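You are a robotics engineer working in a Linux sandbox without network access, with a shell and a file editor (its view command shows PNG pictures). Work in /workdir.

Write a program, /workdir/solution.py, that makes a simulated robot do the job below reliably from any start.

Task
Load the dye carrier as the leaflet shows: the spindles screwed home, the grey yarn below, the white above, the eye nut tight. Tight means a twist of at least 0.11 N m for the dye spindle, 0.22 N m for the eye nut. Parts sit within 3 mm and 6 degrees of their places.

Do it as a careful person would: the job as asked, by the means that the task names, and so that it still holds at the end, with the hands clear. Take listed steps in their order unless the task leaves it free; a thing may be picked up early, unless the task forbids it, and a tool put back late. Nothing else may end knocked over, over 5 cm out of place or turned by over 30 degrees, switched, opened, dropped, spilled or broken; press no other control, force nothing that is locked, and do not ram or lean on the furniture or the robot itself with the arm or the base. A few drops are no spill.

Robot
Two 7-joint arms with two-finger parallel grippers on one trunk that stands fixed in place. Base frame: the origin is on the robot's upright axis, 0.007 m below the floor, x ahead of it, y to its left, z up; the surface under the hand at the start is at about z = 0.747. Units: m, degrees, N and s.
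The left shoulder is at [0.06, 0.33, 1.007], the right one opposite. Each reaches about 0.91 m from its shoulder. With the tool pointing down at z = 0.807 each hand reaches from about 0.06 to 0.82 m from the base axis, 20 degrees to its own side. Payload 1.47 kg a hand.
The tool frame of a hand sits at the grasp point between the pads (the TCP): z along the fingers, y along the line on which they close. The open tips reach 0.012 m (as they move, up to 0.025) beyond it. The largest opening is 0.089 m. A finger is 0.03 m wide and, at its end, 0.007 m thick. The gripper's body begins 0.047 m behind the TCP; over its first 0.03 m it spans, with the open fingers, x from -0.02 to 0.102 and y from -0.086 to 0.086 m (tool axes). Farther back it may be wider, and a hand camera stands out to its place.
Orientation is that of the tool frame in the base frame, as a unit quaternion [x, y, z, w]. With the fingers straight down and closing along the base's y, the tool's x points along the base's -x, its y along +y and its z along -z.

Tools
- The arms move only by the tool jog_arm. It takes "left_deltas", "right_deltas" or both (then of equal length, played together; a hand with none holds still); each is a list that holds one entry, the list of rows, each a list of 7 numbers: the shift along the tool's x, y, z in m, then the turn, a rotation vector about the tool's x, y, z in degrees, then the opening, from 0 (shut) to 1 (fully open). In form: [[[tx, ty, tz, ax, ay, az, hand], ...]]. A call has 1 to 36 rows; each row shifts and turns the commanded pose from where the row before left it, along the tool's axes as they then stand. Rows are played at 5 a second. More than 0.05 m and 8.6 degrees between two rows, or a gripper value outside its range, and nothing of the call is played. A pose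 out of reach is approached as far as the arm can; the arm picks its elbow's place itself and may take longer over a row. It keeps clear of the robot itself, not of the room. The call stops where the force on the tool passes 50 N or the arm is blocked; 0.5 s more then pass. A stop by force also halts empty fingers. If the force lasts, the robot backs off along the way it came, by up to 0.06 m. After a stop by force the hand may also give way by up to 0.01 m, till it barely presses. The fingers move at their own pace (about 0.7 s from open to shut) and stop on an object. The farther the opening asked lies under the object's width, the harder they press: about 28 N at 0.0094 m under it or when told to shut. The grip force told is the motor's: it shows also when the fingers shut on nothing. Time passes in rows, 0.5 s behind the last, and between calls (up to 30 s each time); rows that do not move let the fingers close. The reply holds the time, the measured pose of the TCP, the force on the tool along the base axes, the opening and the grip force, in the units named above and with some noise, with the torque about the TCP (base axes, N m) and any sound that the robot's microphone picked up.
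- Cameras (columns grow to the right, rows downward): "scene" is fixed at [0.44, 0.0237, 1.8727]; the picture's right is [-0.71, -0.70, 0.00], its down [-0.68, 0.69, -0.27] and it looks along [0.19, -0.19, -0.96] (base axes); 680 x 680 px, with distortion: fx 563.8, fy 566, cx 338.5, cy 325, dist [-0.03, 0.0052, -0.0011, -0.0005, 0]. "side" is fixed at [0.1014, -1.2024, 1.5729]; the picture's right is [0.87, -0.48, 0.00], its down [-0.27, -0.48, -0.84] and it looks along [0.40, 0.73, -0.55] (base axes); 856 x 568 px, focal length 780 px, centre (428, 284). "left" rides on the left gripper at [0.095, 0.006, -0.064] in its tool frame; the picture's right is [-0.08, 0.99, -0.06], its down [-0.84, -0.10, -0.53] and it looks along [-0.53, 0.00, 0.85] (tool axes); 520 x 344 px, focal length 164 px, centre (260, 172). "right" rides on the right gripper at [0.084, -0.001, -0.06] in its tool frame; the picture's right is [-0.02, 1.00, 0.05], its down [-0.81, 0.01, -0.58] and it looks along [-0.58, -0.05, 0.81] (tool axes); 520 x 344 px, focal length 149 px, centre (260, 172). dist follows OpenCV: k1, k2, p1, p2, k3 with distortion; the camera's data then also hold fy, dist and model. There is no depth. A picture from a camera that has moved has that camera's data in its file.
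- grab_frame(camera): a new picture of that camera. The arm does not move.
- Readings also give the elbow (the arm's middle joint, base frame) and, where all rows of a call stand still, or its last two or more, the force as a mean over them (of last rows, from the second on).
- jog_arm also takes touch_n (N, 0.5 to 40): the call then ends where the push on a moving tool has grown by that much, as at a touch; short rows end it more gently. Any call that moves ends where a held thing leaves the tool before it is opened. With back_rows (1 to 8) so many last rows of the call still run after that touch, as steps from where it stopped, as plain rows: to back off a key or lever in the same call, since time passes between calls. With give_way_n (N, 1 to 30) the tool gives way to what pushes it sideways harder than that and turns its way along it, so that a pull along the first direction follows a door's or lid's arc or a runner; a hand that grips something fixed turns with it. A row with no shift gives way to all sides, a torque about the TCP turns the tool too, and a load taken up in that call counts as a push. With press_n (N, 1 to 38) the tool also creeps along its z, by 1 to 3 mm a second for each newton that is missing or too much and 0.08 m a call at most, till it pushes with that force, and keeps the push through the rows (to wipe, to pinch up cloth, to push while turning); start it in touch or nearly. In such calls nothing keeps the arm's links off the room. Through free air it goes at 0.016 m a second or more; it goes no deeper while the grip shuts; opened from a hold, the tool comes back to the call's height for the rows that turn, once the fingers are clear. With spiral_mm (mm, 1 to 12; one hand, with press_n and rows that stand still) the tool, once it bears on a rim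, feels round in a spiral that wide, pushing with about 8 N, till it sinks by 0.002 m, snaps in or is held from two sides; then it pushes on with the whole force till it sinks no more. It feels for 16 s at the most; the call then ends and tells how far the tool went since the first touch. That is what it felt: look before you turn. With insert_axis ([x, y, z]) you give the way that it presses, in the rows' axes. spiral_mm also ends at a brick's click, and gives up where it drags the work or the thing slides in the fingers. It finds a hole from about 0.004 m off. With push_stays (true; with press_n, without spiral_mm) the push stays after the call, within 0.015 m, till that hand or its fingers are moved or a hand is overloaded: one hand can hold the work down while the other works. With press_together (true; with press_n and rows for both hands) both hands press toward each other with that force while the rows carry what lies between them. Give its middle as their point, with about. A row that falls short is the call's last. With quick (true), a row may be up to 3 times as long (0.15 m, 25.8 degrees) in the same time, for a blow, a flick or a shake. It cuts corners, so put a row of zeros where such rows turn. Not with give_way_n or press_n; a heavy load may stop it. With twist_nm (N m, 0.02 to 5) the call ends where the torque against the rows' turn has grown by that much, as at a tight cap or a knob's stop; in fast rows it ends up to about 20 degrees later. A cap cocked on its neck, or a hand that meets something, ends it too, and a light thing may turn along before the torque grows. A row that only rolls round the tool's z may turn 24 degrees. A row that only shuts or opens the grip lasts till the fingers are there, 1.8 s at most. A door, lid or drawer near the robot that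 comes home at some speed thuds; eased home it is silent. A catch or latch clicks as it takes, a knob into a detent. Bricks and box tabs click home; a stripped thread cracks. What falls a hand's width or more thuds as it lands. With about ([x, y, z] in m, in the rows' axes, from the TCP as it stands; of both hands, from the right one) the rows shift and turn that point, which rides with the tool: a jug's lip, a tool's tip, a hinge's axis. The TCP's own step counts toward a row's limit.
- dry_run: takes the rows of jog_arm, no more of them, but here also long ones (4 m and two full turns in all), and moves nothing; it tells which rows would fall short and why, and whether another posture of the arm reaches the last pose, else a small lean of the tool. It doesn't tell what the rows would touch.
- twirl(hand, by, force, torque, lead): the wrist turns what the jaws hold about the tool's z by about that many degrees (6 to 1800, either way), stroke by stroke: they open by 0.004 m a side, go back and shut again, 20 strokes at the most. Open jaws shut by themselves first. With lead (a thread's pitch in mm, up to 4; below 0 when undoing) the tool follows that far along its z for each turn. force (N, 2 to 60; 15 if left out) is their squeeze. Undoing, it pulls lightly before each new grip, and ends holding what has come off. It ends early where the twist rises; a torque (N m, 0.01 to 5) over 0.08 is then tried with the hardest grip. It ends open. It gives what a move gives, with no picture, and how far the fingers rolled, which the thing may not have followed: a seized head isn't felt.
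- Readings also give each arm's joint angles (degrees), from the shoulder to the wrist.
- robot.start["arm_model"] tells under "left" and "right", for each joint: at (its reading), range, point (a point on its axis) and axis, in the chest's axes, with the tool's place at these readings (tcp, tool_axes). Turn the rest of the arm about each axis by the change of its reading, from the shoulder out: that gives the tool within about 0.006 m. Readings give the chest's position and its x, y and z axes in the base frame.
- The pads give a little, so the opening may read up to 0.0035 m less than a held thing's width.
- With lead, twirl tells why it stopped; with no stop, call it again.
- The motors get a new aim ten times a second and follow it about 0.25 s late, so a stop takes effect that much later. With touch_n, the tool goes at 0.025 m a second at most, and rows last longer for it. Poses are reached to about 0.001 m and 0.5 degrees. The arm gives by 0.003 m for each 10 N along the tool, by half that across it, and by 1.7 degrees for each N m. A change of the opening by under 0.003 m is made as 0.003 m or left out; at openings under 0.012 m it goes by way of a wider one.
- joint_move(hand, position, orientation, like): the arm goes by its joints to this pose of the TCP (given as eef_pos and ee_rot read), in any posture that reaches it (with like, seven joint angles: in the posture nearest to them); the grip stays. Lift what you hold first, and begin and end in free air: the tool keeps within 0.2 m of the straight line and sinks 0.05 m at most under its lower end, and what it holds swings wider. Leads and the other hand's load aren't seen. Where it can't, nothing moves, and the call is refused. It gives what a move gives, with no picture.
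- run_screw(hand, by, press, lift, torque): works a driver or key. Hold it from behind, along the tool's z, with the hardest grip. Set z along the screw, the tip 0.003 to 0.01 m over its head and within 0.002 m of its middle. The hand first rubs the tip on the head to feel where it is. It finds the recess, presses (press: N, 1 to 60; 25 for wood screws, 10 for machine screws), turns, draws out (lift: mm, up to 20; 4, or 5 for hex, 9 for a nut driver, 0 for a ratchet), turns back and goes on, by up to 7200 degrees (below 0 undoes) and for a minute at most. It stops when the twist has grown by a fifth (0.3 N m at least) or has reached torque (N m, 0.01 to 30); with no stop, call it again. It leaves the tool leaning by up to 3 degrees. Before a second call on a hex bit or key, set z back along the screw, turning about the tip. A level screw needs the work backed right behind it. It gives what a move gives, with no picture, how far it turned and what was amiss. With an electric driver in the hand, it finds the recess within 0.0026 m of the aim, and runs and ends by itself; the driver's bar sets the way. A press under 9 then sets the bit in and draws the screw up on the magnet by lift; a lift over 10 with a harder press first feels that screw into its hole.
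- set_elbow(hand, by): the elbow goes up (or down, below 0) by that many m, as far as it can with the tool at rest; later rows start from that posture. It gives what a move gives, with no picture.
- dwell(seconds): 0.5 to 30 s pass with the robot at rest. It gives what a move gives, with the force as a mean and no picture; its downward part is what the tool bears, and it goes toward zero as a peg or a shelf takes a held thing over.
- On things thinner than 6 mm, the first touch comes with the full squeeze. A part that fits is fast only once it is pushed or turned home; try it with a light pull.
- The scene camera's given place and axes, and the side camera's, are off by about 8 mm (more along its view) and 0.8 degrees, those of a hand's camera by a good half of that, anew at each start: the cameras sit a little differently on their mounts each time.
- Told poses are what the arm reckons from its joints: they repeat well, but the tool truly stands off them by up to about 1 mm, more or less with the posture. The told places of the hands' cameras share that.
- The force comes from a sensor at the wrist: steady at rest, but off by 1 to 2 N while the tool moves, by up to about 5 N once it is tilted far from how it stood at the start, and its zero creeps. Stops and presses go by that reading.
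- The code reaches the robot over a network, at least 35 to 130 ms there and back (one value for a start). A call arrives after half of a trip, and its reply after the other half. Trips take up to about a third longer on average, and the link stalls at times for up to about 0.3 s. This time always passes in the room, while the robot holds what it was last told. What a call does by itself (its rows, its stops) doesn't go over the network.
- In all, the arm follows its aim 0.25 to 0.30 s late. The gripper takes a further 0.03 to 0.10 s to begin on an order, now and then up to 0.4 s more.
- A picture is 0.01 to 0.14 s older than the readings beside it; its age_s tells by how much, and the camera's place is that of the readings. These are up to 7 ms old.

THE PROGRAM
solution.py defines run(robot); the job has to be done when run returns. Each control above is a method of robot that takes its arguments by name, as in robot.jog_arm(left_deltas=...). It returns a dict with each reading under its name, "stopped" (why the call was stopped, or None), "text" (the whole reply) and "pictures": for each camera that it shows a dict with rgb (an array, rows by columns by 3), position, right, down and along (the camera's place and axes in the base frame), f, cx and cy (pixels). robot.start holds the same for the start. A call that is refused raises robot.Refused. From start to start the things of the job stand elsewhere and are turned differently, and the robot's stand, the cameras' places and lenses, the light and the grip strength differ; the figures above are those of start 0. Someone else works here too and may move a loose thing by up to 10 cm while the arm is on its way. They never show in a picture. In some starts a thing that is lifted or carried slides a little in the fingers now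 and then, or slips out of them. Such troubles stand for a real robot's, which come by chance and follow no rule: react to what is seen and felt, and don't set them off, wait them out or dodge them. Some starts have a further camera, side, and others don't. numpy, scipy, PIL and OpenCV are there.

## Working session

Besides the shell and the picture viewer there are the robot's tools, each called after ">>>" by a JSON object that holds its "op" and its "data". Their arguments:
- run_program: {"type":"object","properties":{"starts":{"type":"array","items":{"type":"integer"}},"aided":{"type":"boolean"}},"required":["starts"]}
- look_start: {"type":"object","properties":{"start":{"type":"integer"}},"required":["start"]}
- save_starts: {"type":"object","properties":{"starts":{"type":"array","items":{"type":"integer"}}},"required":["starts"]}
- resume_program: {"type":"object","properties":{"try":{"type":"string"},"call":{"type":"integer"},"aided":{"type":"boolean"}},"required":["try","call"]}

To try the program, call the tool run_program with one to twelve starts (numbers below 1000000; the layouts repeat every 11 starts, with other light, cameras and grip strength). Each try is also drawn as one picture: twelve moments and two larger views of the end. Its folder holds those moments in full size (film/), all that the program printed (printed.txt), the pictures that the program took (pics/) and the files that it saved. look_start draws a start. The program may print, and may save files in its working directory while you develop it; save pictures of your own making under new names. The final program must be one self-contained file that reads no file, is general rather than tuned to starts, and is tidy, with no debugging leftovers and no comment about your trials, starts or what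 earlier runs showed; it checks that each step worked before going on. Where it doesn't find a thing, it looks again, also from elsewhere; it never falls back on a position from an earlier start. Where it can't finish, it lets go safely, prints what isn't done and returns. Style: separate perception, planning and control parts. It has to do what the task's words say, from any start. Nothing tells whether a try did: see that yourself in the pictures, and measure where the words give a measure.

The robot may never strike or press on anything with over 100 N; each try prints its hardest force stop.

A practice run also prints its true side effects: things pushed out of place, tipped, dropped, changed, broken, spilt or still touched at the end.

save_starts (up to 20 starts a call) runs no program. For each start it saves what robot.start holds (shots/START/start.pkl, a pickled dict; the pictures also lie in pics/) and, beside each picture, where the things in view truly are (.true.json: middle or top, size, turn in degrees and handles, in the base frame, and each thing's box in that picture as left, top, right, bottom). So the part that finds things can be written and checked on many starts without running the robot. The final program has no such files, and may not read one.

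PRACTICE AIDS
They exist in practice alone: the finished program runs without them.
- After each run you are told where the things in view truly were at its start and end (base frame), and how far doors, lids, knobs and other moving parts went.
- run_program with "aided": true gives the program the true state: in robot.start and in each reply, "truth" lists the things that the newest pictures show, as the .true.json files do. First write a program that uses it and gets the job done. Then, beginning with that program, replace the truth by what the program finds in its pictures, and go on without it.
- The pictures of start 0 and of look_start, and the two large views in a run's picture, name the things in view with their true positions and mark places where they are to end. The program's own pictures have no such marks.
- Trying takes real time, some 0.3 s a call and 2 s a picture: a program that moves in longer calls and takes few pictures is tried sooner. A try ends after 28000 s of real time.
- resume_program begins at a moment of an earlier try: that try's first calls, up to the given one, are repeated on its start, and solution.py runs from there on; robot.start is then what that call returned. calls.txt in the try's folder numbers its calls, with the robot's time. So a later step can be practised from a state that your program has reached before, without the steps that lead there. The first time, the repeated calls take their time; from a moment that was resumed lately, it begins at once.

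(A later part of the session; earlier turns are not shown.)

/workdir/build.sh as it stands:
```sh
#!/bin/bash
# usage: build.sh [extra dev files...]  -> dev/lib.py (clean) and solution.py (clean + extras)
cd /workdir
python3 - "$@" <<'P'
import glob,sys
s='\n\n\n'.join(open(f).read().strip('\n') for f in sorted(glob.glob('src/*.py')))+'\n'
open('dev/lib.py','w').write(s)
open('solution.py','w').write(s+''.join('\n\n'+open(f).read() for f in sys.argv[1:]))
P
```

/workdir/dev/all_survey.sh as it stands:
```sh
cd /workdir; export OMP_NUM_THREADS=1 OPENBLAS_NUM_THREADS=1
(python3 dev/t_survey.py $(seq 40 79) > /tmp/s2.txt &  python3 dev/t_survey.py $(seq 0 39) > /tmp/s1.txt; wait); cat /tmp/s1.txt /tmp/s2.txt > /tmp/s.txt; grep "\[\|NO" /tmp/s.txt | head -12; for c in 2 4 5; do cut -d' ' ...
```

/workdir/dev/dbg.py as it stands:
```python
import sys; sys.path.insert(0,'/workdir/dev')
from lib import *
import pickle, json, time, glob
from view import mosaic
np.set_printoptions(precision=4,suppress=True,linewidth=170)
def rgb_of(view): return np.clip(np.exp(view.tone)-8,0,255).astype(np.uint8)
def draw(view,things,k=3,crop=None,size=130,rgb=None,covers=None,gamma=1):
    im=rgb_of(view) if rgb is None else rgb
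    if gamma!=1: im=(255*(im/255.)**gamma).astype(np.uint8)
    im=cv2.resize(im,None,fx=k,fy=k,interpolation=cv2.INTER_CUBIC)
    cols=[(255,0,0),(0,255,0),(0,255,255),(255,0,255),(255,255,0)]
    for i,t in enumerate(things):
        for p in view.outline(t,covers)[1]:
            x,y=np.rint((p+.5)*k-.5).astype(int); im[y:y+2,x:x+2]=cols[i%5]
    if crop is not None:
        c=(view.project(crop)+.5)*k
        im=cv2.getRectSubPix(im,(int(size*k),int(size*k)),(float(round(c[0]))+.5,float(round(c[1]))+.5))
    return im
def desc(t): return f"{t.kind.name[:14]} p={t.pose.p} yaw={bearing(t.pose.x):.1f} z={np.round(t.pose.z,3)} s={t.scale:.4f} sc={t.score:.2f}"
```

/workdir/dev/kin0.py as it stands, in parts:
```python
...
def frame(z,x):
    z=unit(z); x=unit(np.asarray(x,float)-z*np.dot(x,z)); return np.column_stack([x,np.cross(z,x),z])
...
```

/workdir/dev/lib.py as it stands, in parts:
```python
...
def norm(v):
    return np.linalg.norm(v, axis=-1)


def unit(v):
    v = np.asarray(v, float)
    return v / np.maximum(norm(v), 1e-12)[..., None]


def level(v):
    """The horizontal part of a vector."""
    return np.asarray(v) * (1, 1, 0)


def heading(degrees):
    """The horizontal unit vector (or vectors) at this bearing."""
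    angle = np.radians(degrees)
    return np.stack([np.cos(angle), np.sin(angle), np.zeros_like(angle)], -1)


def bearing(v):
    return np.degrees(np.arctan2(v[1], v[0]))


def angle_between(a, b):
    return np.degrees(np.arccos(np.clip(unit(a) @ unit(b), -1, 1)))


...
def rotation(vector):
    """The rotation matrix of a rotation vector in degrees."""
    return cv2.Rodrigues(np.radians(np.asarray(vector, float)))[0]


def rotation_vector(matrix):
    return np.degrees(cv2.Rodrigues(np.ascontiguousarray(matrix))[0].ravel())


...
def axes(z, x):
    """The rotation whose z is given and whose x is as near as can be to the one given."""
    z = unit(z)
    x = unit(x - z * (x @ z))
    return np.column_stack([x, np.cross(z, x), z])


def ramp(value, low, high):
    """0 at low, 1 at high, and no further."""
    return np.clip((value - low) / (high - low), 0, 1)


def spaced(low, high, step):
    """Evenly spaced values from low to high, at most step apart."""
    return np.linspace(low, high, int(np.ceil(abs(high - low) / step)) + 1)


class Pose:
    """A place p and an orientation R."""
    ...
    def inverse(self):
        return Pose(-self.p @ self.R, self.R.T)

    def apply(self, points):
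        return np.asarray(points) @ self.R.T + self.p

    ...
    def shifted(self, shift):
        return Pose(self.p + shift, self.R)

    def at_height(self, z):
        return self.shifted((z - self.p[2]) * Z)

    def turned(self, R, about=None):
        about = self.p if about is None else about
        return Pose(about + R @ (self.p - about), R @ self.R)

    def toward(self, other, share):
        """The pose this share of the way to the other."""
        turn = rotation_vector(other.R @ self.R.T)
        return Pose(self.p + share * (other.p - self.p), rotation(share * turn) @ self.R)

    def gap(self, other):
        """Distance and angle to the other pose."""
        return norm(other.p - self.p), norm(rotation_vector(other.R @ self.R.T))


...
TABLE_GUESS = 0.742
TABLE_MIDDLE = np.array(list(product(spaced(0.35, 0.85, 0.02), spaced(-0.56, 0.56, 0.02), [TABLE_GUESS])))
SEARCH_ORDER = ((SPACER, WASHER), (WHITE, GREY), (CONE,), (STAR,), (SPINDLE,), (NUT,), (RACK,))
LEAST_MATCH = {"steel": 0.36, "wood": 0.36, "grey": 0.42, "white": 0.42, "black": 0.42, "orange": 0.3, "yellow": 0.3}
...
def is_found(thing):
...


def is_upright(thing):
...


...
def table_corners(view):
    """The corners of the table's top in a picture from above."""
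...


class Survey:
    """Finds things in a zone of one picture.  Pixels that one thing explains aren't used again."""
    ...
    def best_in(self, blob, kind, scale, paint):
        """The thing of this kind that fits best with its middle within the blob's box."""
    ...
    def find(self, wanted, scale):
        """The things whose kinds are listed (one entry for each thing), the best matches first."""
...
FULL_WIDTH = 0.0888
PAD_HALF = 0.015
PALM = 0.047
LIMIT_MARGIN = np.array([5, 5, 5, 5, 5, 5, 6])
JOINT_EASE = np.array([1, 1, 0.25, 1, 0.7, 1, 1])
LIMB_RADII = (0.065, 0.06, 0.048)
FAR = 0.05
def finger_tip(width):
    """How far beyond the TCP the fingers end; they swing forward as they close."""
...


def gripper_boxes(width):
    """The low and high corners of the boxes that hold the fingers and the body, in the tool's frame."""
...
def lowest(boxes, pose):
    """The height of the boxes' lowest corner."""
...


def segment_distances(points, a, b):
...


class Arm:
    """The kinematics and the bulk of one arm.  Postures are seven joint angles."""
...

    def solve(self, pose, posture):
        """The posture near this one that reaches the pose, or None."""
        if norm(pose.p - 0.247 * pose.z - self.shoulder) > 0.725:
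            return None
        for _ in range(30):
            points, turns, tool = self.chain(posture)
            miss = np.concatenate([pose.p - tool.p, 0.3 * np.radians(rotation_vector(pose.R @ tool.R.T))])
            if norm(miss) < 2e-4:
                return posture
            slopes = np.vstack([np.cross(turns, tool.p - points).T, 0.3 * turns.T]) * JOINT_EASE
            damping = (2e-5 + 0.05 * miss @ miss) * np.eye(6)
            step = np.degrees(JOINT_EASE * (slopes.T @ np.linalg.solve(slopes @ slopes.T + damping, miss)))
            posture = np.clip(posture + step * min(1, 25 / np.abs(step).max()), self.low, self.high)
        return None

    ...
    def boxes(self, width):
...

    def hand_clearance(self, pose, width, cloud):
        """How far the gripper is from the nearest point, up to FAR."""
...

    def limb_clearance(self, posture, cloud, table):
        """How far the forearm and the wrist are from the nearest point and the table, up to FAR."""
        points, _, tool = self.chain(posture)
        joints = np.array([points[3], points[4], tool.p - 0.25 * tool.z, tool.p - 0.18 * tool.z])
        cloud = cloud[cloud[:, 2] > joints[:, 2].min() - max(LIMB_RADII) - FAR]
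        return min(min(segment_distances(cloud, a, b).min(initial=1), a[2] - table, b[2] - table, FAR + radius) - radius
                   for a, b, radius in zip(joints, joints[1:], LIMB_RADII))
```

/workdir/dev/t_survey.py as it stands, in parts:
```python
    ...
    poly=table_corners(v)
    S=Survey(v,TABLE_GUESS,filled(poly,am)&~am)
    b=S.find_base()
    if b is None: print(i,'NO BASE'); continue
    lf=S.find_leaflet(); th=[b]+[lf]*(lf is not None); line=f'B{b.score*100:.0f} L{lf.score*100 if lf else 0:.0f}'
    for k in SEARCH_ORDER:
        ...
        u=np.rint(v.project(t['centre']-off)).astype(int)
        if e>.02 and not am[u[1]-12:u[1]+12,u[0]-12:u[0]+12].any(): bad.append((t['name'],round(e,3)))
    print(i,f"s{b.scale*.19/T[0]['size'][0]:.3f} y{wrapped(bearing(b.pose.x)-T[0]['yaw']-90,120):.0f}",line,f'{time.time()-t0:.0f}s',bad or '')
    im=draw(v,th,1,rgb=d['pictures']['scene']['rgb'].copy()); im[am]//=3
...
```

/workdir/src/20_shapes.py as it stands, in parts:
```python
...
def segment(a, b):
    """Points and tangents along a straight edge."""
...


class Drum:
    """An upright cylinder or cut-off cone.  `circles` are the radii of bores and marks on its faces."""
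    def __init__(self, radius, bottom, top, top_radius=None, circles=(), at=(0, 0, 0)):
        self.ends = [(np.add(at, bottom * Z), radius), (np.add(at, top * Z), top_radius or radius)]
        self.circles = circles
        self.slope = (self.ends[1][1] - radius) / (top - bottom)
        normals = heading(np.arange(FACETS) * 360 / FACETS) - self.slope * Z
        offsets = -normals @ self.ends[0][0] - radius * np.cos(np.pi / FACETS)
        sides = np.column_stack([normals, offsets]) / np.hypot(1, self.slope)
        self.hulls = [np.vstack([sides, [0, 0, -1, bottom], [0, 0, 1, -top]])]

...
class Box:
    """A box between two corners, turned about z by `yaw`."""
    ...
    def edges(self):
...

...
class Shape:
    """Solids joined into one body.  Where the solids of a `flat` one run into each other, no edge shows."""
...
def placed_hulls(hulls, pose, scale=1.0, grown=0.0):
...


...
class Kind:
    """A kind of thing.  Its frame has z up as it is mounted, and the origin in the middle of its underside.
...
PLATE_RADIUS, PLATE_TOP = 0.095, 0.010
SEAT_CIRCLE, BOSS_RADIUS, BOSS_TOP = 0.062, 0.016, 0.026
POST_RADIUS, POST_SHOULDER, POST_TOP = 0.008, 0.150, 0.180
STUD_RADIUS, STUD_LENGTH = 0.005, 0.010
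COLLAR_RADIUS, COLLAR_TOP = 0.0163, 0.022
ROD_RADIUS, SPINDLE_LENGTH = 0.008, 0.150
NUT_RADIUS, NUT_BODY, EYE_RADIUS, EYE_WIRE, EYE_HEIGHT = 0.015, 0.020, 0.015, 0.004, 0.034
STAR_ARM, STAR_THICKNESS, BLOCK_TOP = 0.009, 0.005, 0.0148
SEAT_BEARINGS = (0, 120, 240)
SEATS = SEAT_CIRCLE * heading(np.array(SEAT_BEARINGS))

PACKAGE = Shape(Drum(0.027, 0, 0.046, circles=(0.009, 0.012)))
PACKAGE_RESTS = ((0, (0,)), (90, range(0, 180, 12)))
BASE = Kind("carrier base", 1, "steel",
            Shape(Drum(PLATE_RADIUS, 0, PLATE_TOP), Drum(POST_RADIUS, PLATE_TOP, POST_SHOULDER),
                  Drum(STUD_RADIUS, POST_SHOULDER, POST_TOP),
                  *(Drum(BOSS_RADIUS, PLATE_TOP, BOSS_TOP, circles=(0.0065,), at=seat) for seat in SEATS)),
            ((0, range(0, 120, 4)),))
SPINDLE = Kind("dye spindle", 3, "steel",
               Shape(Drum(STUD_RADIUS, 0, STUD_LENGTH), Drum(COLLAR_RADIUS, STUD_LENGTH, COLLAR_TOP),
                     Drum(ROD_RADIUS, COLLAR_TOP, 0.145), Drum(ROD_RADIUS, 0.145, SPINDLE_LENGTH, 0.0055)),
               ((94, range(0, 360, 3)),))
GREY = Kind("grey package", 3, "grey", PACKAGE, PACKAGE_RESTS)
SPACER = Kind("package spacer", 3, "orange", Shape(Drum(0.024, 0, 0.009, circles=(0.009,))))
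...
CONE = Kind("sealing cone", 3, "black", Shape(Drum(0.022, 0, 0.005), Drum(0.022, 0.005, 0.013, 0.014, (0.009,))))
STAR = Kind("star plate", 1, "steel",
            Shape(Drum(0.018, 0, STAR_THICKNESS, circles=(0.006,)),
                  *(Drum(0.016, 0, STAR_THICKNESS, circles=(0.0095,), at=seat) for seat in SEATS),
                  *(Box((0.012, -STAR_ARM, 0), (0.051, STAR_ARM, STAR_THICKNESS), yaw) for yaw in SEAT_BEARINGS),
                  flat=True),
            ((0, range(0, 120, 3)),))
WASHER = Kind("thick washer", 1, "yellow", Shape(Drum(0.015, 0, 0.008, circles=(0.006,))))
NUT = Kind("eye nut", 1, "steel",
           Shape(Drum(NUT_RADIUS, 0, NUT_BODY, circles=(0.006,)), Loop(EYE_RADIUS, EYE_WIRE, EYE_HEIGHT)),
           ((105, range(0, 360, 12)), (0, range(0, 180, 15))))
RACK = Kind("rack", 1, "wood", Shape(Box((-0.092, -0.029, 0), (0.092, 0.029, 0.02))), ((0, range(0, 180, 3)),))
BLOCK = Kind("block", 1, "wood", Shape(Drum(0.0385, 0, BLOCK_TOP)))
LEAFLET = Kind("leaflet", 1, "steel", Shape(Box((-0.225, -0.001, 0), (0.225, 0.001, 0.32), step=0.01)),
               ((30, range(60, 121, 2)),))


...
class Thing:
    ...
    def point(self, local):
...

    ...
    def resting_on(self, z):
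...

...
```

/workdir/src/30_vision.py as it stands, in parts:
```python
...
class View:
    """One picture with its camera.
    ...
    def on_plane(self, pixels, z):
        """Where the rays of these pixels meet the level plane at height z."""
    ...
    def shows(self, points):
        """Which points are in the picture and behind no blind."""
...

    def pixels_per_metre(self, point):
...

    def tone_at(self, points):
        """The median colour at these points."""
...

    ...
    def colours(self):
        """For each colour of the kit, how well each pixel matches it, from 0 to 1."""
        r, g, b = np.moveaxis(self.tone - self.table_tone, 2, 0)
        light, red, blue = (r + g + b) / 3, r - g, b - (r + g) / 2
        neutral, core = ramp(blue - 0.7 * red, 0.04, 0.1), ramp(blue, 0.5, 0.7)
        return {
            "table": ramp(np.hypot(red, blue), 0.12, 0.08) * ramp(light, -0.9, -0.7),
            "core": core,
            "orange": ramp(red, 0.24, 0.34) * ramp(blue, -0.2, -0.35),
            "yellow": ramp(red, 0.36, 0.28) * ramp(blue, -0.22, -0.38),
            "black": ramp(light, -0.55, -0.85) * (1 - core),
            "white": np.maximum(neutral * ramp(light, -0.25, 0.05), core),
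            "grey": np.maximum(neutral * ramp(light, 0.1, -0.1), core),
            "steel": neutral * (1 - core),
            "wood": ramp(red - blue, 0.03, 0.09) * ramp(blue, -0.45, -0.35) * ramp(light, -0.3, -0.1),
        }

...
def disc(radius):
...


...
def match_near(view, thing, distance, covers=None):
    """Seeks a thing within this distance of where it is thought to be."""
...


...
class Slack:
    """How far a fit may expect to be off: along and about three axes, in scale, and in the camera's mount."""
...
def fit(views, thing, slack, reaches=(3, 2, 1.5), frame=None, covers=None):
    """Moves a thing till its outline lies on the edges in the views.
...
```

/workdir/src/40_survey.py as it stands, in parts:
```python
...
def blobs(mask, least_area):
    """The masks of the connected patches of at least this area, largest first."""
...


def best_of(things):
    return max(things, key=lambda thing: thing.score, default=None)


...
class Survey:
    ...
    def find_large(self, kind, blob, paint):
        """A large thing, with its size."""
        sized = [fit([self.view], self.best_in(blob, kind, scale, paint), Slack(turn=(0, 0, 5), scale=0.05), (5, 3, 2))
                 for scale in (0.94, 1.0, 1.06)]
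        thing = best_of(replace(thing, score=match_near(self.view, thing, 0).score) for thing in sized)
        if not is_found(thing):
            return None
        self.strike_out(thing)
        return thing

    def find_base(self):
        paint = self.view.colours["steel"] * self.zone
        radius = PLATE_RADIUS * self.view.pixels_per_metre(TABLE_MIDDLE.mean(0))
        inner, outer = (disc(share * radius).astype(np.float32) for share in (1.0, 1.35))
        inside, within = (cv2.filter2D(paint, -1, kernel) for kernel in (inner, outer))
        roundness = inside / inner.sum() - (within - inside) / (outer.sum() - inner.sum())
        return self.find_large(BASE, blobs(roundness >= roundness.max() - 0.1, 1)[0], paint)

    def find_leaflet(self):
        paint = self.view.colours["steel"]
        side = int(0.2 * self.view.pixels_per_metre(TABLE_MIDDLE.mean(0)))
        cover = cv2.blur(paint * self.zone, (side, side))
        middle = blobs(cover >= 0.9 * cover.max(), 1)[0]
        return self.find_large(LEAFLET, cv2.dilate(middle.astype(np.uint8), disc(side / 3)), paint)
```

```bash
cd /workdir && sed -i 's/filled(poly,am)/cv2.fillConvexPoly(np.zeros(am.shape,np.uint8),poly,1)/' dev/t_survey.py && bash dev/all_survey.sh 2>&1 | tail -20
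```

```text
6 s0.885 y2 B62 L95 spa:98,98,98,93 pac:98,97,95,92,90,86 con:96,85 pla:74 spi:66,62,60 nut:57 rac:85 4s [('dye spindle', np.float64(0.022))]
11 s1.007 y-0 B89 L92 spa:100,100,99,99 pac:97,97,96,91,91,88 con:97,94,93 pla:91 spi:67,62,59 nut: rac:75 3s [('star plate', np.float64(0.02))]
14 s0.983 y-1 B70 L95 spa:99,99,99,32 pac:98,96,94,93,92 con:97,96,95 pla:92 spi:67,65,61 nut:55 rac:87 5s [('star plate', np.float64(0.02))]
15 s1.027 y-56 B38 L96 spa:99,97 pac:97,96,88 con:96,96,84 pla:92 spi:67,46,38 nut:65 rac:86 6s [('grey trial package', np.float64(0.433)), ('white trial package', np.float64(0.205)), ('package spacer', np.float64(0.276)), ('sealing cone', np.float64(0.421)), ('grey trial package', np.float64(0.756)), ('white trial package', np.float64(0.379)), ('package spacer', np.float64(0.639)), ('sealing cone', np.float64(0.433)), ('grey trial package', np.float64(0.433)), ('white trial package', np.float64(0.43)), ('package spacer', np.float64(0.431)), ('sealing cone', np.float64(0.432)), ('star plate', np.float64(0.445)), ('thick washer', np.float64(0.431)), ('dye spindle', np.float64(0.431))]
19 s0.884 y11 B62 L97 spa:99,99,99,98 pac:95,95,95,92,71 con:98,50,47 pla:73 spi:63,60,57 nut:62 rac:79 6s [('sealing cone', np.float64(0.254)), ('dye spindle', np.float64(0.027))]
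25 s0.982 y-1 B88 L96 spa:100,100,100,99 pac:98,97,93,91,54 con:97,96,96 pla:92 spi:70,69,68 nut:59 rac:88 5s [('star plate', np.float64(0.02))]
31 s0.985 y-1 B88 L97 spa:100,100,99,96 pac:98,98,97,95,95,92 con:95,95,94 pla:92 spi:72,58 nut:75 rac:86 4s [('star plate', np.float64(0.022))]
37 s0.992 y16 B37 L87 spa:100,100,99,99 pac:96,96,95,86,83 con:95,94,94 pla:90 spi:63,62,58 nut:70 rac:88 5s [('white trial package', np.float64(0.103)), ('package spacer', np.float64(0.267)), ('grey trial package', np.float64(0.492)), ('white trial package', np.float64(0.481)), ('sealing cone', np.float64(0.274)), ('grey trial package', np.float64(0.467)), ('white trial package', np.float64(0.477)), ('package spacer', np.float64(0.477)), ('star plate', np.float64(0.489)), ('thick washer', np.float64(0.479)), ('dye spindle', np.float64(0.477))]
41 s1.005 y0 B90 L97 spa:100,99,99 pac:98,97,97 con:97,93 pla:94 spi:68,64,61 nut:69 rac:81 5s [('sealing cone', np.float64(0.149))]
47 s0.959 y-1 B80 L87 spa:99,99,99,75 pac:97,94,90,86,49 con:97,96 pla:81 spi:66,62,60 nut:46 rac:84 7s [('star plate', np.float64(0.022))]
48 s1.120 y48 B42 L93 spa:93,84,83 pac:83,82,77,75,44 con:91,90,88 pla:69 spi:52,43,37 nut:67 rac:57 5s [('grey trial package', np.float64(0.515)), ('white trial package', np.float64(0.141)), ('package spacer', np.float64(0.296)), ('sealing cone', np.float64(0.511)), ('grey trial package', np.float64(0.459)), ('white trial package', np.float64(0.511)), ('package spacer', np.float64(0.936)), ('sealing cone', np.float64(0.277)), ('white trial package', np.float64(0.508)), ('package spacer', np.float64(0.505)), ('sealing cone', np.float64(0.508)), ('star plate', np.float64(0.518)), ('dye spindle', np.float64(0.524))]
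58 s0.983 y-1 B92 L54 spa:100,100,100,55 pac:98,91,85,81,79 con:95,95,95 pla:88 spi:56,55,54 nut:58 rac:90 4s [('star plate', np.float64(0.021))]
s0.861 s0.878 s0.884 s1.120 B37 B38 B42 B94 L54 L75 L77 L98 
68,70,62,,51,67,57,60,63,60,62,,61,59,55,65,,67,57,62,63,54,38,60,52,59,53,,58,52,71,75,51,56,54,56,61,70,41,50,59,69,74,46,47,56,57,46,67,71,57,42,58,71,64,54,59,49,58,68,39,50,61,71,64,42,67,57,49,52,67,43,58,55,60,67,61,68,59,58,
63,64,63,65,39,47,60,42,54,59,64,59,43,,61,38,,65,63,57,41,40,62,37,60,68,63,44,43,58,59,,62,,,64,62,58,,,63,61,,69,59,59,62,60,37,45,57,59,61,,60,68,45,62,54,spi:42,,61,58,58,62,,63,46,58,58,43,,62,45,61,37,40,60,59,63,
69,86,90,87,81,88,85,62,,89,76,75,89,,87,86,86,81,86,79,89,90,73,77,82,88,73,79,71,85,63,86,,57,82,77,,88,85,87,87,81,91,82,79,88,68,84,57,76,61,86,84,,92,,,89,90,,89,87,87,,91,85,75,81,89,85,65,87,88,54,65,89,73,73,89,90,
```

```bash
cd /workdir && python3 - <<'E'
s=open('src/40_survey.py').read()
s=s.replace('''        return self.find_large(BASE, blobs(roundness >= roundness.max() - 0.1, 1)[0], paint)
''','''        return self.find_large(BASE, round_peak(roundness, radius / 2), paint)
''').replace('''        cover = cv2.blur(paint * self.zone, (side, side))
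        middle = blobs(cover >= 0.9 * cover.max(), 1)[0]
        return self.find_large(LEAFLET, cv2.dilate(middle.astype(np.uint8), disc(side / 3)), paint)
''','''        return self.find_large(LEAFLET, round_peak(cv2.blur(paint * self.zone, (side, side)), side), paint)
''').replace('''def best_of(''','''def round_peak(values, radius):
    """The mask of a disc round the highest value."""
    return cv2.circle(np.zeros(values.shape, np.uint8), cv2.minMaxLoc(values)[3], int(radius), 1, -1)


def best_of(''').replace("(0.94, 1.0, 1.06)","(0.93, 0.98, 1.03, 1.08)")
open('src/40_survey.py','w').write(s)
s=open('dev/t_survey.py').read().replace("    b=S.find_base()","    lf=S.find_leaflet(); b=S.find_base()").replace("lf=S.find_leaflet(); th=","th=").replace("e>.02 ","e>.03 ").replace("bad or ''","bad[:2] or ''").replace("round(e,3)","round(float(e),3)")
open('dev/t_survey.py','w').write(s)
E
./build.sh; python3 dev/t_survey.py 19 41 8 13 53 55 6
```

```text
19 s0.994 y0 B92 L97 spa:100,99,98,97 pac:98,97,95,92,75 con:97,48,46 pla:93 spi:60,55,50 nut:69 rac:78 5s 
41 s1.011 y-1 B90 L97 spa:100,99,99 pac:98,97,97 con:97,93 pla:94 spi:69,65,63 nut:69 rac:81 6s [('sealing cone', 0.15)]
8 s0.988 y1 B91 L95 spa:100,100,99,99 pac:98,97,96,94,83,70 con:97,97,48 pla:91 spi:63,56,55 nut:65 rac: 5s 
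13 s0.997 y0 B87 L98 spa:97,97 pac:98,97,97,95,93,91 con:98,97,97 pla:91 spi:71,70 nut:58 rac: 5s 
53 s0.979 y-0 B92 L96 spa:100,100,99,99 pac:99,98,97,93,90 con:98,97,95 pla:92 spi:68,67 nut:71 rac: 5s 
55 s0.994 y0 B89 L98 spa:99,98,97,96 pac:98,98,97,89,85,84 con:98,97,96 pla:91 spi:76,71,68 nut:54 rac: 6s 
6 s0.990 y1 B90 L95 spa:99,99,99,95 pac:97,97,95,90,86,82 con:95,83 pla:88 spi:68,65,60 nut: rac:87 4s 
```

View /workdir/v/a.png

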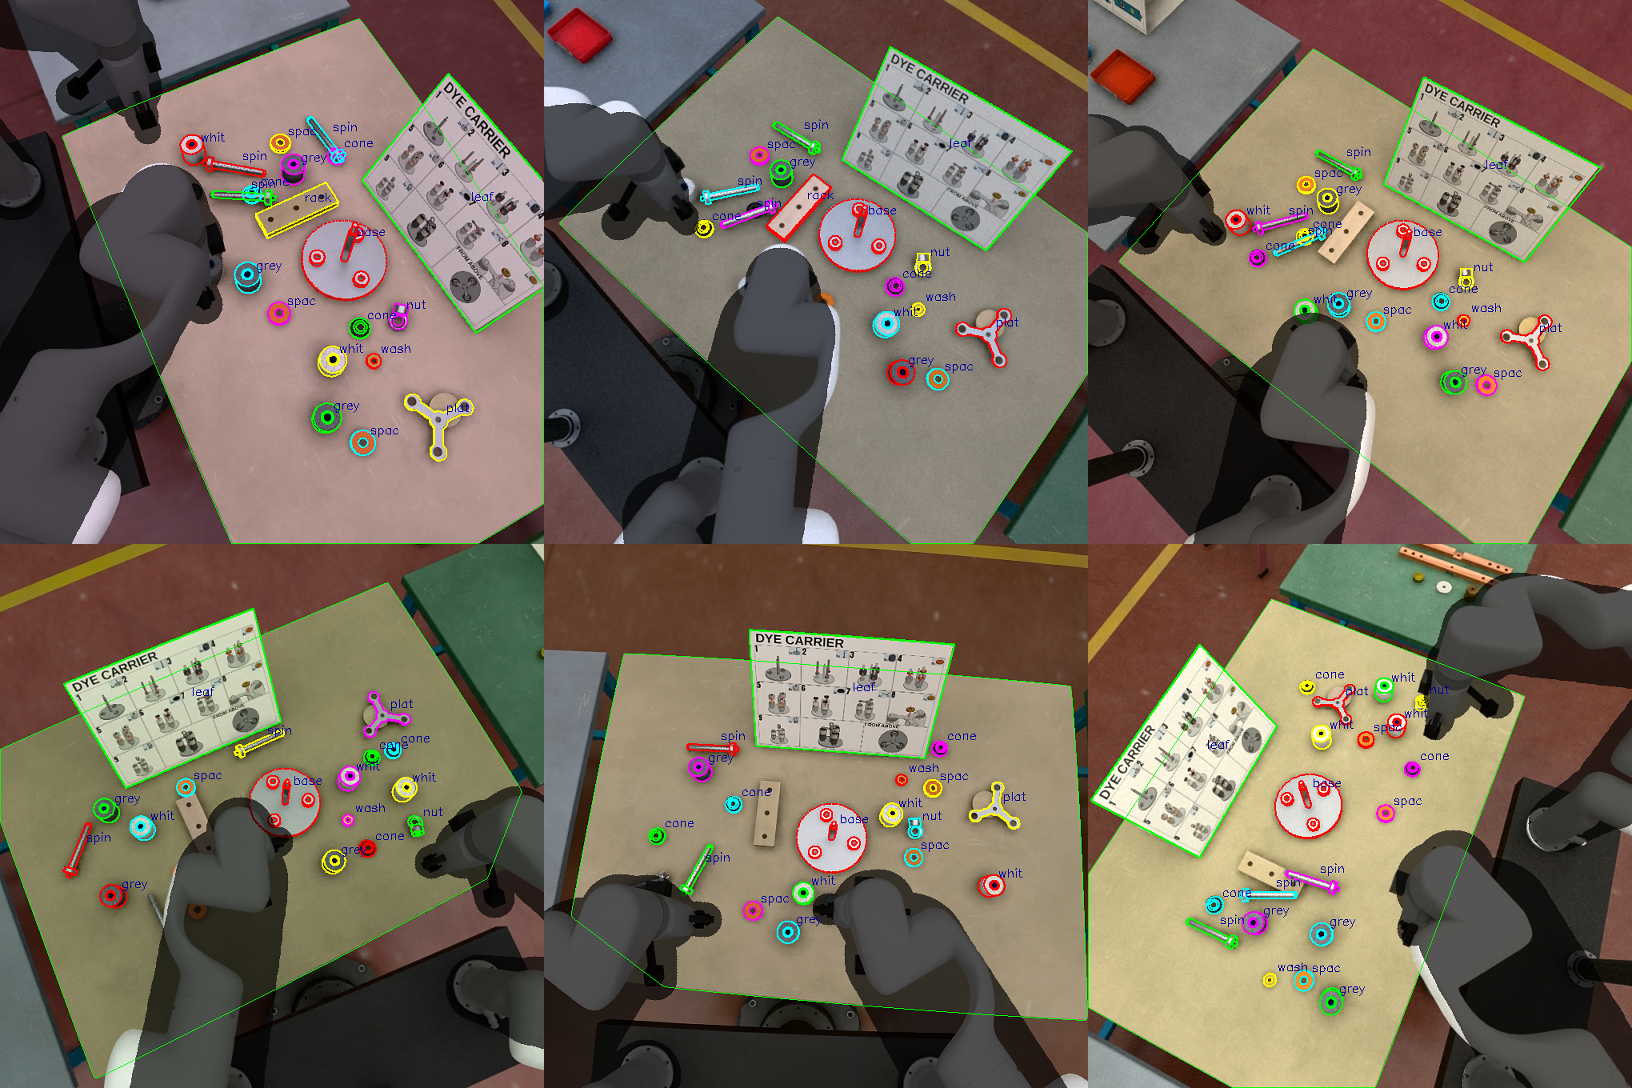

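```bash
cd /workdir && python3 - <<'E'
s=open('src/20_shapes.py').read()
s=s.replace('''RACK = Kind("rack", 1, "wood", Shape(Box((-0.092, -0.029, 0), (0.092, 0.029, 0.02))), ((0, range(0, 180, 3)),))
''','''RACK = Kind("rack", 1, "wood",
            Shape(Box((-0.092, -0.029, 0), (0.092, 0.029, 0.02)),
                  *(Drum(0.006, 0.0195, 0.02, at=(x, 0, 0)) for x in (-0.062, 0, 0.062))),
            ((0, range(0, 180, 3)),))
''')
s=s.replace('''[0, 0, -1, bottom], [0, 0, 1, -top]''','''[0, 0, -1, at[2] + bottom], [0, 0, 1, -at[2] - top]''')
a=s.index('SPINDLE = Kind('); b=s.index('GREY = Kind')
s=s[:a]+'''SPINDLE = Kind("dye spindle", 3, "steel", Shape(*spindle_solids((0, 0, 0))), ((94, range(0, 360, 3)),))
CARRIER = replace(BASE, shape=Shape(*BASE.shape.solids,
                                    *(solid for seat in SEATS for solid in spindle_solids(seat + SPINDLE_FOOT * Z))))
'''+s[b:]
s=s.replace('''SEATS = SEAT_CIRCLE * heading(np.array(SEAT_BEARINGS))
''','''SEATS = SEAT_CIRCLE * heading(np.array(SEAT_BEARINGS))
SPINDLE_FOOT = BOSS_TOP - STUD_LENGTH


def spindle_solids(at):
    return (Drum(STUD_RADIUS, 0, STUD_LENGTH, at=at), Drum(COLLAR_RADIUS, STUD_LENGTH, COLLAR_TOP, at=at),
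            Drum(ROD_RADIUS, COLLAR_TOP, 0.145, at=at), Drum(ROD_RADIUS, 0.145, SPINDLE_LENGTH, 0.0055, at=at))

''')
open('src/20_shapes.py','w').write(s)
s=open('src/30_vision.py').read()
s=s.replace('''"wood": ramp(red - blue, 0.03, 0.09) * ramp(blue, -0.45, -0.35) * ramp(light, -0.3, -0.1),
''','''"wood": (1 - neutral) * ramp(blue, -0.45, -0.35) * ramp(light, -0.45, -0.2),
            "hole": ramp(cv2.morphologyEx(light, cv2.MORPH_BLACKHAT, disc(6)), 0.25, 0.45),
''')
open('src/30_vision.py','w').write(s)
s=open('src/40_survey.py').read()
s=s.replace("(CONE,), (STAR,), (SPINDLE,), (NUT,), (RACK,))","(STAR,), (CONE, SPINDLE), (NUT,))")
s+='''
    def find_wood(self, kind, blob):
        """Wood may have the table's colour, so it is sought by its edges."""
        thing = self.best_in(blob, kind, 1.0, self.view.colours["wood"])
        return fit([self.view], thing, Slack(turn=(0, 0, 3), scale=0.04)) if is_found(thing) else None

    def find_rack(self):
        holes = ((self.view.colours["hole"] > 0.5) & self.zone).astype(np.uint8)
        places = blobs(cv2.dilate(holes, disc(0.04 * self.view.pixels_per_metre(TABLE_MIDDLE.mean(0)))), 1)
        racks = filter(None, (self.find_wood(RACK, place) for place in places))
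        return best_of(replace(rack, score=match_near(self.view, rack, 0).score) for rack in racks)


class Drift:
    """The error of the places that the overhead camera gives, learnt from things that a hand has seen as well."""
    SPREAD = np.array([0.02, 0.02, 0.015, 0.015])

    def __init__(self):
        self.pairs, self.terms = {}, np.zeros(4)

    def basis(self, place):
        x, y, _ = place - TABLE_MIDDLE.mean(0)
        return np.array([[1, 0, x, -y], [0, 1, y, x], [0, 0, 0, 0]]) * self.SPREAD

    def at(self, place):
        return self.basis(place) @ self.terms

    def learn(self, surveyed, seen):
        self.pairs[tuple(surveyed)] = self.basis(surveyed), level(seen - surveyed)
        bases, errors = map(np.array, zip(*self.pairs.values()))
        weights = np.ones(len(errors))
        for _ in range(5):
            weighted = bases * weights[:, None, None] / 0.003 ** 2
            normal = np.einsum("nij,nik->jk", weighted, bases) + np.eye(4)
            self.terms = np.linalg.solve(normal, np.einsum("nij,ni->j", weighted, errors))
            weights = 1 / (1 + (norm(bases @ self.terms - errors) / 0.004) ** 2)


class Scene:
    """What is known of the table and the things on it."""

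    def __init__(self):
        self.table = TABLE_GUESS
        self.corners = None
        self.base = None
        self.base_measured = False
        self.mounted = []
        self.loose = []
        self.fixtures = {}
        self.drift = Drift()
        self.surveyed = {}
        self.unseen = set()

    @property
    def scale(self):
        return self.base.scale

    @property
    def on_base(self):
        return [thing.at(self.base.pose @ thing.pose) for thing in self.mounted]

    def things(self, but=()):
        everything = [self.base, *self.on_base, *self.loose, *self.fixtures.values()]
        return [thing for thing in everything if thing is not None and thing not in but]

    def cloud(self, but=()):
        return np.vstack([np.zeros((0, 3))] + [thing.skin for thing in self.things(but)])

    def covers(self, target):
        """The hulls of the neighbours that may hide some of a thing."""
        near = [thing.hulls(-0.0003) for thing in self.things([target])
                if norm(thing.middle - target.middle) < thing.extent + target.extent + 0.02]
        return np.concatenate(near) if near else None

    def edge_distance(self, point):
        """How far inside the table's edge a point is."""
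        return cv2.pointPolygonTest(self.corners[:, :2].astype(np.float32), tuple(map(float, point[:2])), True)

    def floor_under(self, thing, tolerance):
        """The height of the table, the block or the base's plate if the thing lies on it, else of its own foot."""
        foot, floors = thing.skin[:, 2].min(), [self.table]
        if thing.kind is STAR:
            floors.append(self.table + BLOCK_TOP * self.scale)
        if norm(level(thing.middle - self.base.middle)) < self.base.radius and thing.kind.shape is not self.base.kind.shape:
            floors.append(self.table + PLATE_TOP * self.scale)
        floor = min(floors, key=lambda z: abs(z - foot))
        return floor if foot - floor < tolerance else foot

    def forget_survey(self, thing):
        self.surveyed.pop(thing, None)
        self.unseen.discard(thing)

    def take(self, thing):
        self.forget_survey(thing)
        self.loose.remove(thing)

    def set_table(self, z):
        for thing in [self.base, *self.loose, *self.fixtures.values()]:
            thing.pose = thing.pose.shifted((z - self.table) * Z)
        self.table = z

    def correct_unseen(self):
        for thing in self.unseen:
            place = self.surveyed[thing]
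            thing.pose = thing.pose.shifted(place + self.drift.at(place) + (self.table - TABLE_GUESS) * Z - thing.middle)

    def read_overhead(self, view):
        """Finds everything anew in a picture from above that no arm is in."""
        corners = table_corners(view)
        survey = Survey(view, TABLE_GUESS, cv2.fillConvexPoly(np.zeros(view.size[::-1], np.uint8), corners, 1))
        leaflet, base = survey.find_leaflet(), survey.find_base()
        if base is None and self.base is None:
            return
        self.corners = view.on_plane(corners, TABLE_GUESS)
        scale = self.scale if self.base_measured or base is None else base.scale
        self.loose = [thing for kinds in SEARCH_ORDER for thing in survey.find(self.wanted(kinds), scale)]
        fixtures = list(filter(None, [leaflet, survey.find_rack()]))
        self.fixtures.update({thing.kind: thing for thing in fixtures})
        fresh = self.loose + fixtures
        if not self.base_measured and base is not None:
            self.base = base
            fresh.append(base)
        self.surveyed = {thing: thing.middle for thing in fresh}
        self.unseen = set(fresh)
        self.correct_unseen()

    def wanted(self, kinds):
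        """One entry for each part of these kinds that isn't mounted yet."""
        return [kind for kind in kinds for _ in range(kind.count - sum(thing.kind is kind for thing in self.mounted))]

    def locate(self, view, thing, distance, tolerance):
        """Seeks a thing near its place in a hand's picture.  `tolerance` is how far off heights may seem in it."""
        covers = self.covers(thing)
        turns = range(-30, 31, 10) if thing.kind is NUT else (0,) if len(thing.kind.rests[0][1]) == 1 else (-3, 0, 3)
        found = best_of(match_near(view, thing.at(thing.pose.turned(rotation(turn * Z), thing.middle)), distance, covers)
                        for turn in turns)
        if not is_found(found):
            return None
        lean = 0 if is_upright(thing) else 15 if thing.kind is NUT else 4
        found = fit([view], found, Slack((0.004, 0.004, 0.008), (lean, lean, 5)), (4, 3, 2, 1.5), covers=covers)
        sight = found.middle - view.pose.p
        drop = self.floor_under(found, tolerance) - found.skin[:, 2].min()
        return found.at(found.pose.shifted(sight * drop / sight[2]))

    def read_close(self, view, target, tolerance):
        """Brings the target and its neighbours up to date from a hand's picture.  Tells whether the target is there."""
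        near = [thing for thing in [*self.loose, *self.fixtures.values()] if thing is not target
                and thing.kind is not LEAFLET and norm(thing.middle - target.middle) < thing.extent + target.extent + 0.08]
        for thing in [target] + [thing for thing in near if view.shows(thing.skin[::10]).mean() > 0.7]:
            distance = 0.05 if not self.drift.pairs else 0.02 if thing in self.unseen or thing is target else 0.01
            found = self.locate(view, thing, distance, tolerance)
            if found is None and thing is target:
                return False
            if found is not None:
                thing.pose, thing.score = found.pose, found.score
                self.unseen.discard(thing)
                if thing in self.surveyed:
                    self.drift.learn(self.surveyed[thing], thing.middle)
                    self.correct_unseen()
        return True
'''
open('src/40_survey.py','w').write(s)
E
cat > src/60_plan.py <<'E'
# ======================================================================================================================
# Planning: grasps, places and ways
# ======================================================================================================================

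HOVER = 0.075
FLOOR_GAP = 0.0007
PITCHES = (0, 10, -10, 20, -20, 30, -30, 38, -38, 46, -46, 54, -54)
WORK_REACH = 0.6


@dataclass
class Grasp:
    """A pose of the tool, the width of what it takes there, and the opening with which it comes."""
    pose: Pose
    width: float
    opening: float
    cost: float

    @property
    def hover(self):
        return self.pose.shifted(HOVER * unit(Z - 2 * self.pose.z))


@dataclass
class Plan:
    """An option that was chosen, the arm for it, and the posture in which that arm begins."""
    option: object
    arm: Arm
    posture: np.ndarray
    cost: float


def cheapest(options, assess):
    """The cheapest plan.  Options are (cost, option); assess(option) gives its plans, with what they cost on top."""
    best = None
    for cost, option in sorted(options, key=lambda entry: entry[0]):
        if best is not None and cost >= best.cost:
            break
        for plan in assess(option):
            plan.cost += cost
            if best is None or plan.cost < best.cost:
                best = plan
    return best


def pinch(low, depth, closing, down, pitch):
    """The tool's pose when its pads reach down to `low` and bear on the `depth` above it.

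    The tool leans from `down` by `pitch` about the line of closing; then it is a corner of the pads that is lowest.
    """
    z = rotation(pitch * closing) @ down
    x, angle = np.cross(closing, z), np.radians(abs(pitch))
    if pitch == 0:
        return Pose(low, axes(z, x))
    aside = min((PAD_HALF - depth * np.sin(angle)) / np.cos(angle), 0.35 * depth * (1 / np.tan(angle) - 1))
    return Pose(low + np.sign(pitch) * (PAD_HALF * x - aside * np.cross(closing, down)), axes(z, x))


def grasps_at(tips, width, cost):
    """Grasps with the middle of the finger tips at this pose: with room to spare, and a narrow one."""
    pose = tips.shifted(-finger_tip(width) * tips.z)
    return [Grasp(pose, width, width + 0.018, cost), Grasp(pose, width, width + 0.008, cost + 0.8)]


def ring_grasps(thing, pitches):
    foot = thing.middle - thing.height / 2 * Z
    for yaw, pitch in product(range(0, 360, 10), pitches):
        depth = min(thing.height - FLOOR_GAP, 0.018 + abs(pitch) * 0.0003)
        bearing_depth = depth / 3 if thing.kind is CONE else depth
        tips = pinch(foot + (thing.height - depth) * Z, bearing_depth, heading(yaw), -Z, pitch)
        yield from grasps_at(tips, 2 * thing.radius, abs(pitch) / 10)


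def lying_grasps(thing, station, radius, depth, pitches, rolls, cost):
    """Grasps across a round thing that lies on its side, at a station along its axis."""
    axis, centre = thing.pose.z, thing.point(station * Z)
    for roll, pitch, side in product(rolls, pitches, (1, -1)):
        down = rotation(roll * axis) @ axes(axis, -Z)[:, 0]
        reach = depth + abs(pitch) * 0.0001 - abs(roll) * 0.0001
        tips = pinch(centre + reach * down, reach, side * np.cross(axis, down), down, pitch)
        yield from grasps_at(tips, 2 * radius * thing.scale, cost + abs(pitch) / 8 + abs(roll) / 12 + 0.3 * (side < 0))


def star_grasps(thing, pitches):
    for yaw, side, pitch in product(SEAT_BEARINGS, (1, -1), pitches):
        arm = thing.pose.R @ heading(yaw)
        foot = thing.middle + 0.032 * thing.scale * arm - thing.height / 2 * Z
        for under in (-FLOOR_GAP, 0.01) if pitch else (-FLOOR_GAP,):
            tips = pinch(foot - under * Z, thing.height + under, side * np.cross(Z, arm), -Z, pitch)
            cost = abs(pitch) / (10 if under > 0 else 4) + 2 * (side < 0)
            for grasp in grasps_at(tips, 2 * STAR_ARM * thing.scale, cost):
                yield replace(grasp, opening=grasp.opening + 0.008)


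def grasps(thing, square):
    """The ways to take a thing.  Only `square` ones hold it well enough to be mounted."""
    pitches, rolls = ((0,), (0,)) if square else (PITCHES, (0, 12, -12, 22, -22, 30, -30, 36, -36))
    if thing.kind is SPINDLE:
        return [grasp for station in (0.055, 0.045, 0.065, 0.075, 0.085)
                for grasp in lying_grasps(thing, station, ROD_RADIUS, 0.007, pitches, rolls, 60 * abs(station - 0.055))]
    if thing.kind is STAR:
        return list(star_grasps(thing, pitches))
    if thing.kind is NUT:
        return list(lying_grasps(thing, 0.004, NUT_RADIUS, 0.008, pitches, (0,), 0))
    return list(ring_grasps(thing, pitches))


def crowding(clearance):
    """The cost of coming this close to something."""
    return 2.5 * ramp(clearance, 0.009, 0.001)


class Planner:
    """Chooses grasps, places and ways through the scene as it is known."""

    def __init__(self, scene):
        self.scene = scene

    def reach(self, arm, poses, cloud, posture=None):
        """The postures in which an arm passes through these poses with its limbs clear, or None."""
        if any(norm(pose.p - 0.247 * pose.z - arm.shoulder) > 0.725 for pose in poses):
            return None
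        posture = arm.posture(poses[0]) if posture is None else posture
        postures = None if posture is None else arm.follow(posture, poses)
        if postures is None or min(posture[3] for posture in postures) < 28:
            return None
        clear = min(arm.limb_clearance(posture, cloud, self.scene.table) for posture in postures[::-3])
        return postures if clear > 0.01 else None

    def grasp(self, thing, arms, square, near=None):
        """The best way for one of the arms to take a thing; if the arm is `near` it in a posture, one from there."""
        cloud = self.scene.cloud(but=[thing])
        cloud = cloud[norm(cloud - thing.middle) < 0.45]
        options = grasps(thing, square)
        here = None if near is None else arms[0].pose(near)

        def assess(grasp):
            way = [grasp.hover, grasp.pose, grasp.pose.shifted(0.015 * Z)]
            if min(lowest(gripper_boxes(width), grasp.pose) for width in (grasp.width, grasp.opening)) < self.scene.table:
                return
            for arm in arms:
                if lowest(arm.camera_boxes, grasp.pose) < self.scene.table + 0.008 or not arm.may_reach(grasp.pose):
                    continue
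                clear = min(arm.hand_clearance(grasp.pose, grasp.width, cloud),
                            *(arm.hand_clearance(grasp.pose.toward(grasp.hover, share), grasp.opening, cloud)
                              for share in (0, 0.2, 0.5, 1)))
                postures = self.reach(arm, way, cloud) if clear > 0.001 else None
                if postures is not None:
                    strain = abs(postures[0][6]) / 400 + norm(level(grasp.pose.p - arm.shoulder)) / 2
                    yield Plan(grasp, arm, postures[0], crowding(clear) + strain * (near is None))

        return cheapest([(grasp.cost + (here.gap(grasp.pose)[1] / 60 if here else 0), grasp) for grasp in options], assess)

    def placing(self, arm, load, width, targets, lift, near, cloud):
        """The best of the target poses (cost, pose) for a held thing, to be reached from `lift` above."""
        def assess(target):
            pose = target @ load.pose.inverse()
            above = pose.shifted(lift * Z)
            if not arm.may_reach(above) or lowest(arm.boxes(width + 0.006), pose) < self.scene.table - 0.001:
                return
            clear = min(arm.hand_clearance(pose.toward(above, share), width + 0.012, cloud) for share in (0, 0.5, 1))
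            postures = self.reach(arm, [above, pose], cloud) if clear > 0.002 else None
            if postures is not None:
                strain = np.abs(postures[0] - near).max() / 300 + ramp(abs(postures[0][6]), 130, 170)
                yield Plan(target, arm, postures[0], crowding(clear / 2) + strain)

        return cheapest(targets, assess)

    def free_places(self, radius, arms, keep_clear=()):
        """Places (cost, point) on the table with room for a thing of this radius, which all these arms reach well."""
        scene = self.scene
        places = np.array(list(product(spaced(0.3, 0.74, 0.02), spaced(-0.56, 0.56, 0.02), [scene.table])))
        room = cKDTree(scene.cloud()[:, :2]).query(places[:, :2])[0]
        for a, b in [(scene.base.pose.p,) * 2, *keep_clear]:
            room = np.minimum(room, segment_distances(places, a, b) - scene.base.radius - 0.02)
        inside = np.array([scene.edge_distance(place) for place in places])
        reach = np.array([norm(level(places - arm.shoulder)) for arm in arms])
        good = (room > radius + 0.012) & (inside > radius + 0.05) & (reach.max(0) < 0.67) & (reach.min(0) > 0.33)
        cost = 3 * ramp(room - radius, 0.06, 0.012) + ramp(inside - radius, 0.15, 0.05)
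        return list(zip(cost[good], places[good]))

    def setting_down(self, arm, posture, load, width, users, keep_clear):
        """Where to lay a held thing so that one of the `users` can take it squarely.  It keeps the load's attitude."""
        held = load.at(arm.pose(posture) @ load.pose)
        rest = swing(held.pose.z, resting_axis(held))
        held = held.at(held.pose.turned(rest)).resting_on(self.scene.table)
        radius = norm(level(held.skin - held.middle)).max()
        places = self.free_places(radius, [arm] if arm in users else [arm, users[0]], keep_clear)
        places = sorted(((cost + 2 * norm(level(place - held.middle)), place) for cost, place in places),
                        key=lambda entry: entry[0])
        targets = []
        for (cost, place), turn in product(places[:120], (0, 25, -25, 50, -50, 90, -90)):
            follow = bearing(place - arm.shoulder) - bearing(held.middle - arm.shoulder)
            pose = held.pose.turned(rotation((follow + turn) * Z), held.middle)
            targets.append((cost + abs(turn) / 100, pose.shifted(level(place - held.middle))))
        return self.placing(arm, load, width, targets, HOVER, posture, self.scene.cloud())

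    def base_way(self, arms):
        """The corners of a way on which to slide the base to where the arms can work on it, and the parts on that way."""
        scene, start = self.scene, self.scene.base.pose.p
        others = [*scene.loose, *scene.fixtures.values()]
        feet = [level(cv2.convexHull(thing.skin[:, :2].astype(np.float32))[:, 0] @ np.eye(2, 3)) for thing in others]
        feet = [np.vstack([segment(a, b)[0][::3] for a, b in zip(foot, np.roll(foot, 1, 0))]) for foot in feet]
        owner, points = np.repeat(np.arange(len(feet)), list(map(len, feet))), np.vstack(feet) + scene.table * Z
        allowed = np.minimum(scene.base.radius + 0.012, norm(points - start) - 0.001)

        def way_cost(way):
            met = np.any([segment_distances(points, a, b) < allowed for a, b in zip(way, way[1:])], axis=0)
            blockers = [others[k] for k in np.unique(owner[met])]
            idle = sum(norm(level(way[-1] - arm.shoulder)) > WORK_REACH for arm in arms)
            cost = (0, 4, 100)[idle] + 4 * norm(np.diff(way, axis=0)).sum() + 0.3 * len(way)
            return cost + sum(1 if thing in scene.loose else 50 for thing in blockers), way, blockers

        goals = [np.array([x, y, scene.table]) for x, y in product(spaced(0.44, 0.62, 0.02), spaced(-0.2, 0.2, 0.02))]
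        goals = [goal for goal in goals if scene.edge_distance(goal) > scene.base.radius + 0.04]
        corners = [start + 0.09 * heading(yaw) for yaw in range(120, 241, 30)]
        ways = [[start, start]] + [[start, goal] for goal in goals] + [[start, *rest] for rest in product(corners, goals)]
        return min(map(way_cost, ways), key=lambda entry: entry[0])[1:]

    def sliding(self, arms, goal):
        """A low grip on the post with which an arm can slide the base to the goal, pushing with a pad's face."""
        base, width = self.scene.base, 2 * POST_RADIUS * self.scene.scale
        shift, cloud, own = level(goal - base.pose.p), self.scene.cloud(but=[base]), base.skin
        options = []
        for height, lean, askew, side, camera in product((0.07, 0.09, 0.11), (50, 62), (0, 20, -20, 40, -40), (90, -90), (1, -1)):
            z = np.sin(np.radians(lean)) * heading(bearing(shift) + side + askew) - np.cos(np.radians(lean)) * Z
            pose = Pose(base.pose.p + height * Z - 0.004 * z, axes(z, camera * Z))
            options.append((20 * height + abs(askew) / 30, Grasp(pose, width, width + 0.035, 0)))

        def assess(grasp):
            for arm in arms:
                clear = min(arm.hand_clearance(grasp.pose, grasp.opening, own),
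                            arm.hand_clearance(grasp.hover, grasp.opening, np.vstack([own, cloud])),
                            *(arm.hand_clearance(grasp.pose.shifted(share * shift), grasp.opening, cloud)
                              for share in spaced(0, 1, 0.2)))
                way = [grasp.hover, grasp.pose, grasp.pose.shifted(shift), grasp.hover.shifted(shift)]
                postures = self.reach(arm, way, cloud) if clear > 0.008 else None
                if postures is not None:
                    yield Plan(grasp, arm, postures[0], crowding(clear / 2) + np.ptp(postures, axis=0).max() / 100)

        return cheapest(options, assess)

    def viewing(self, arm, point, lean, yaw, distance):
        """A posture in which the open hand points at a point from this far, its camera toward the bearing `yaw`."""
        cloud = self.scene.cloud()
        R = rotation(lean * np.cross(unit(level(point - arm.shoulder)), Z)) @ axes(-Z, heading(yaw))
        pose = Pose(point - R @ (0.03, 0, distance), R)
        postures = self.reach(arm, [pose], cloud) if arm.hand_clearance(pose, FULL_WIDTH, cloud) > 0.025 else None
        return None if postures is None else postures[0]

    def raised(self, arm, posture, height):
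        """A posture like this one with the tool at least this high, drawn toward the shoulder where need be."""
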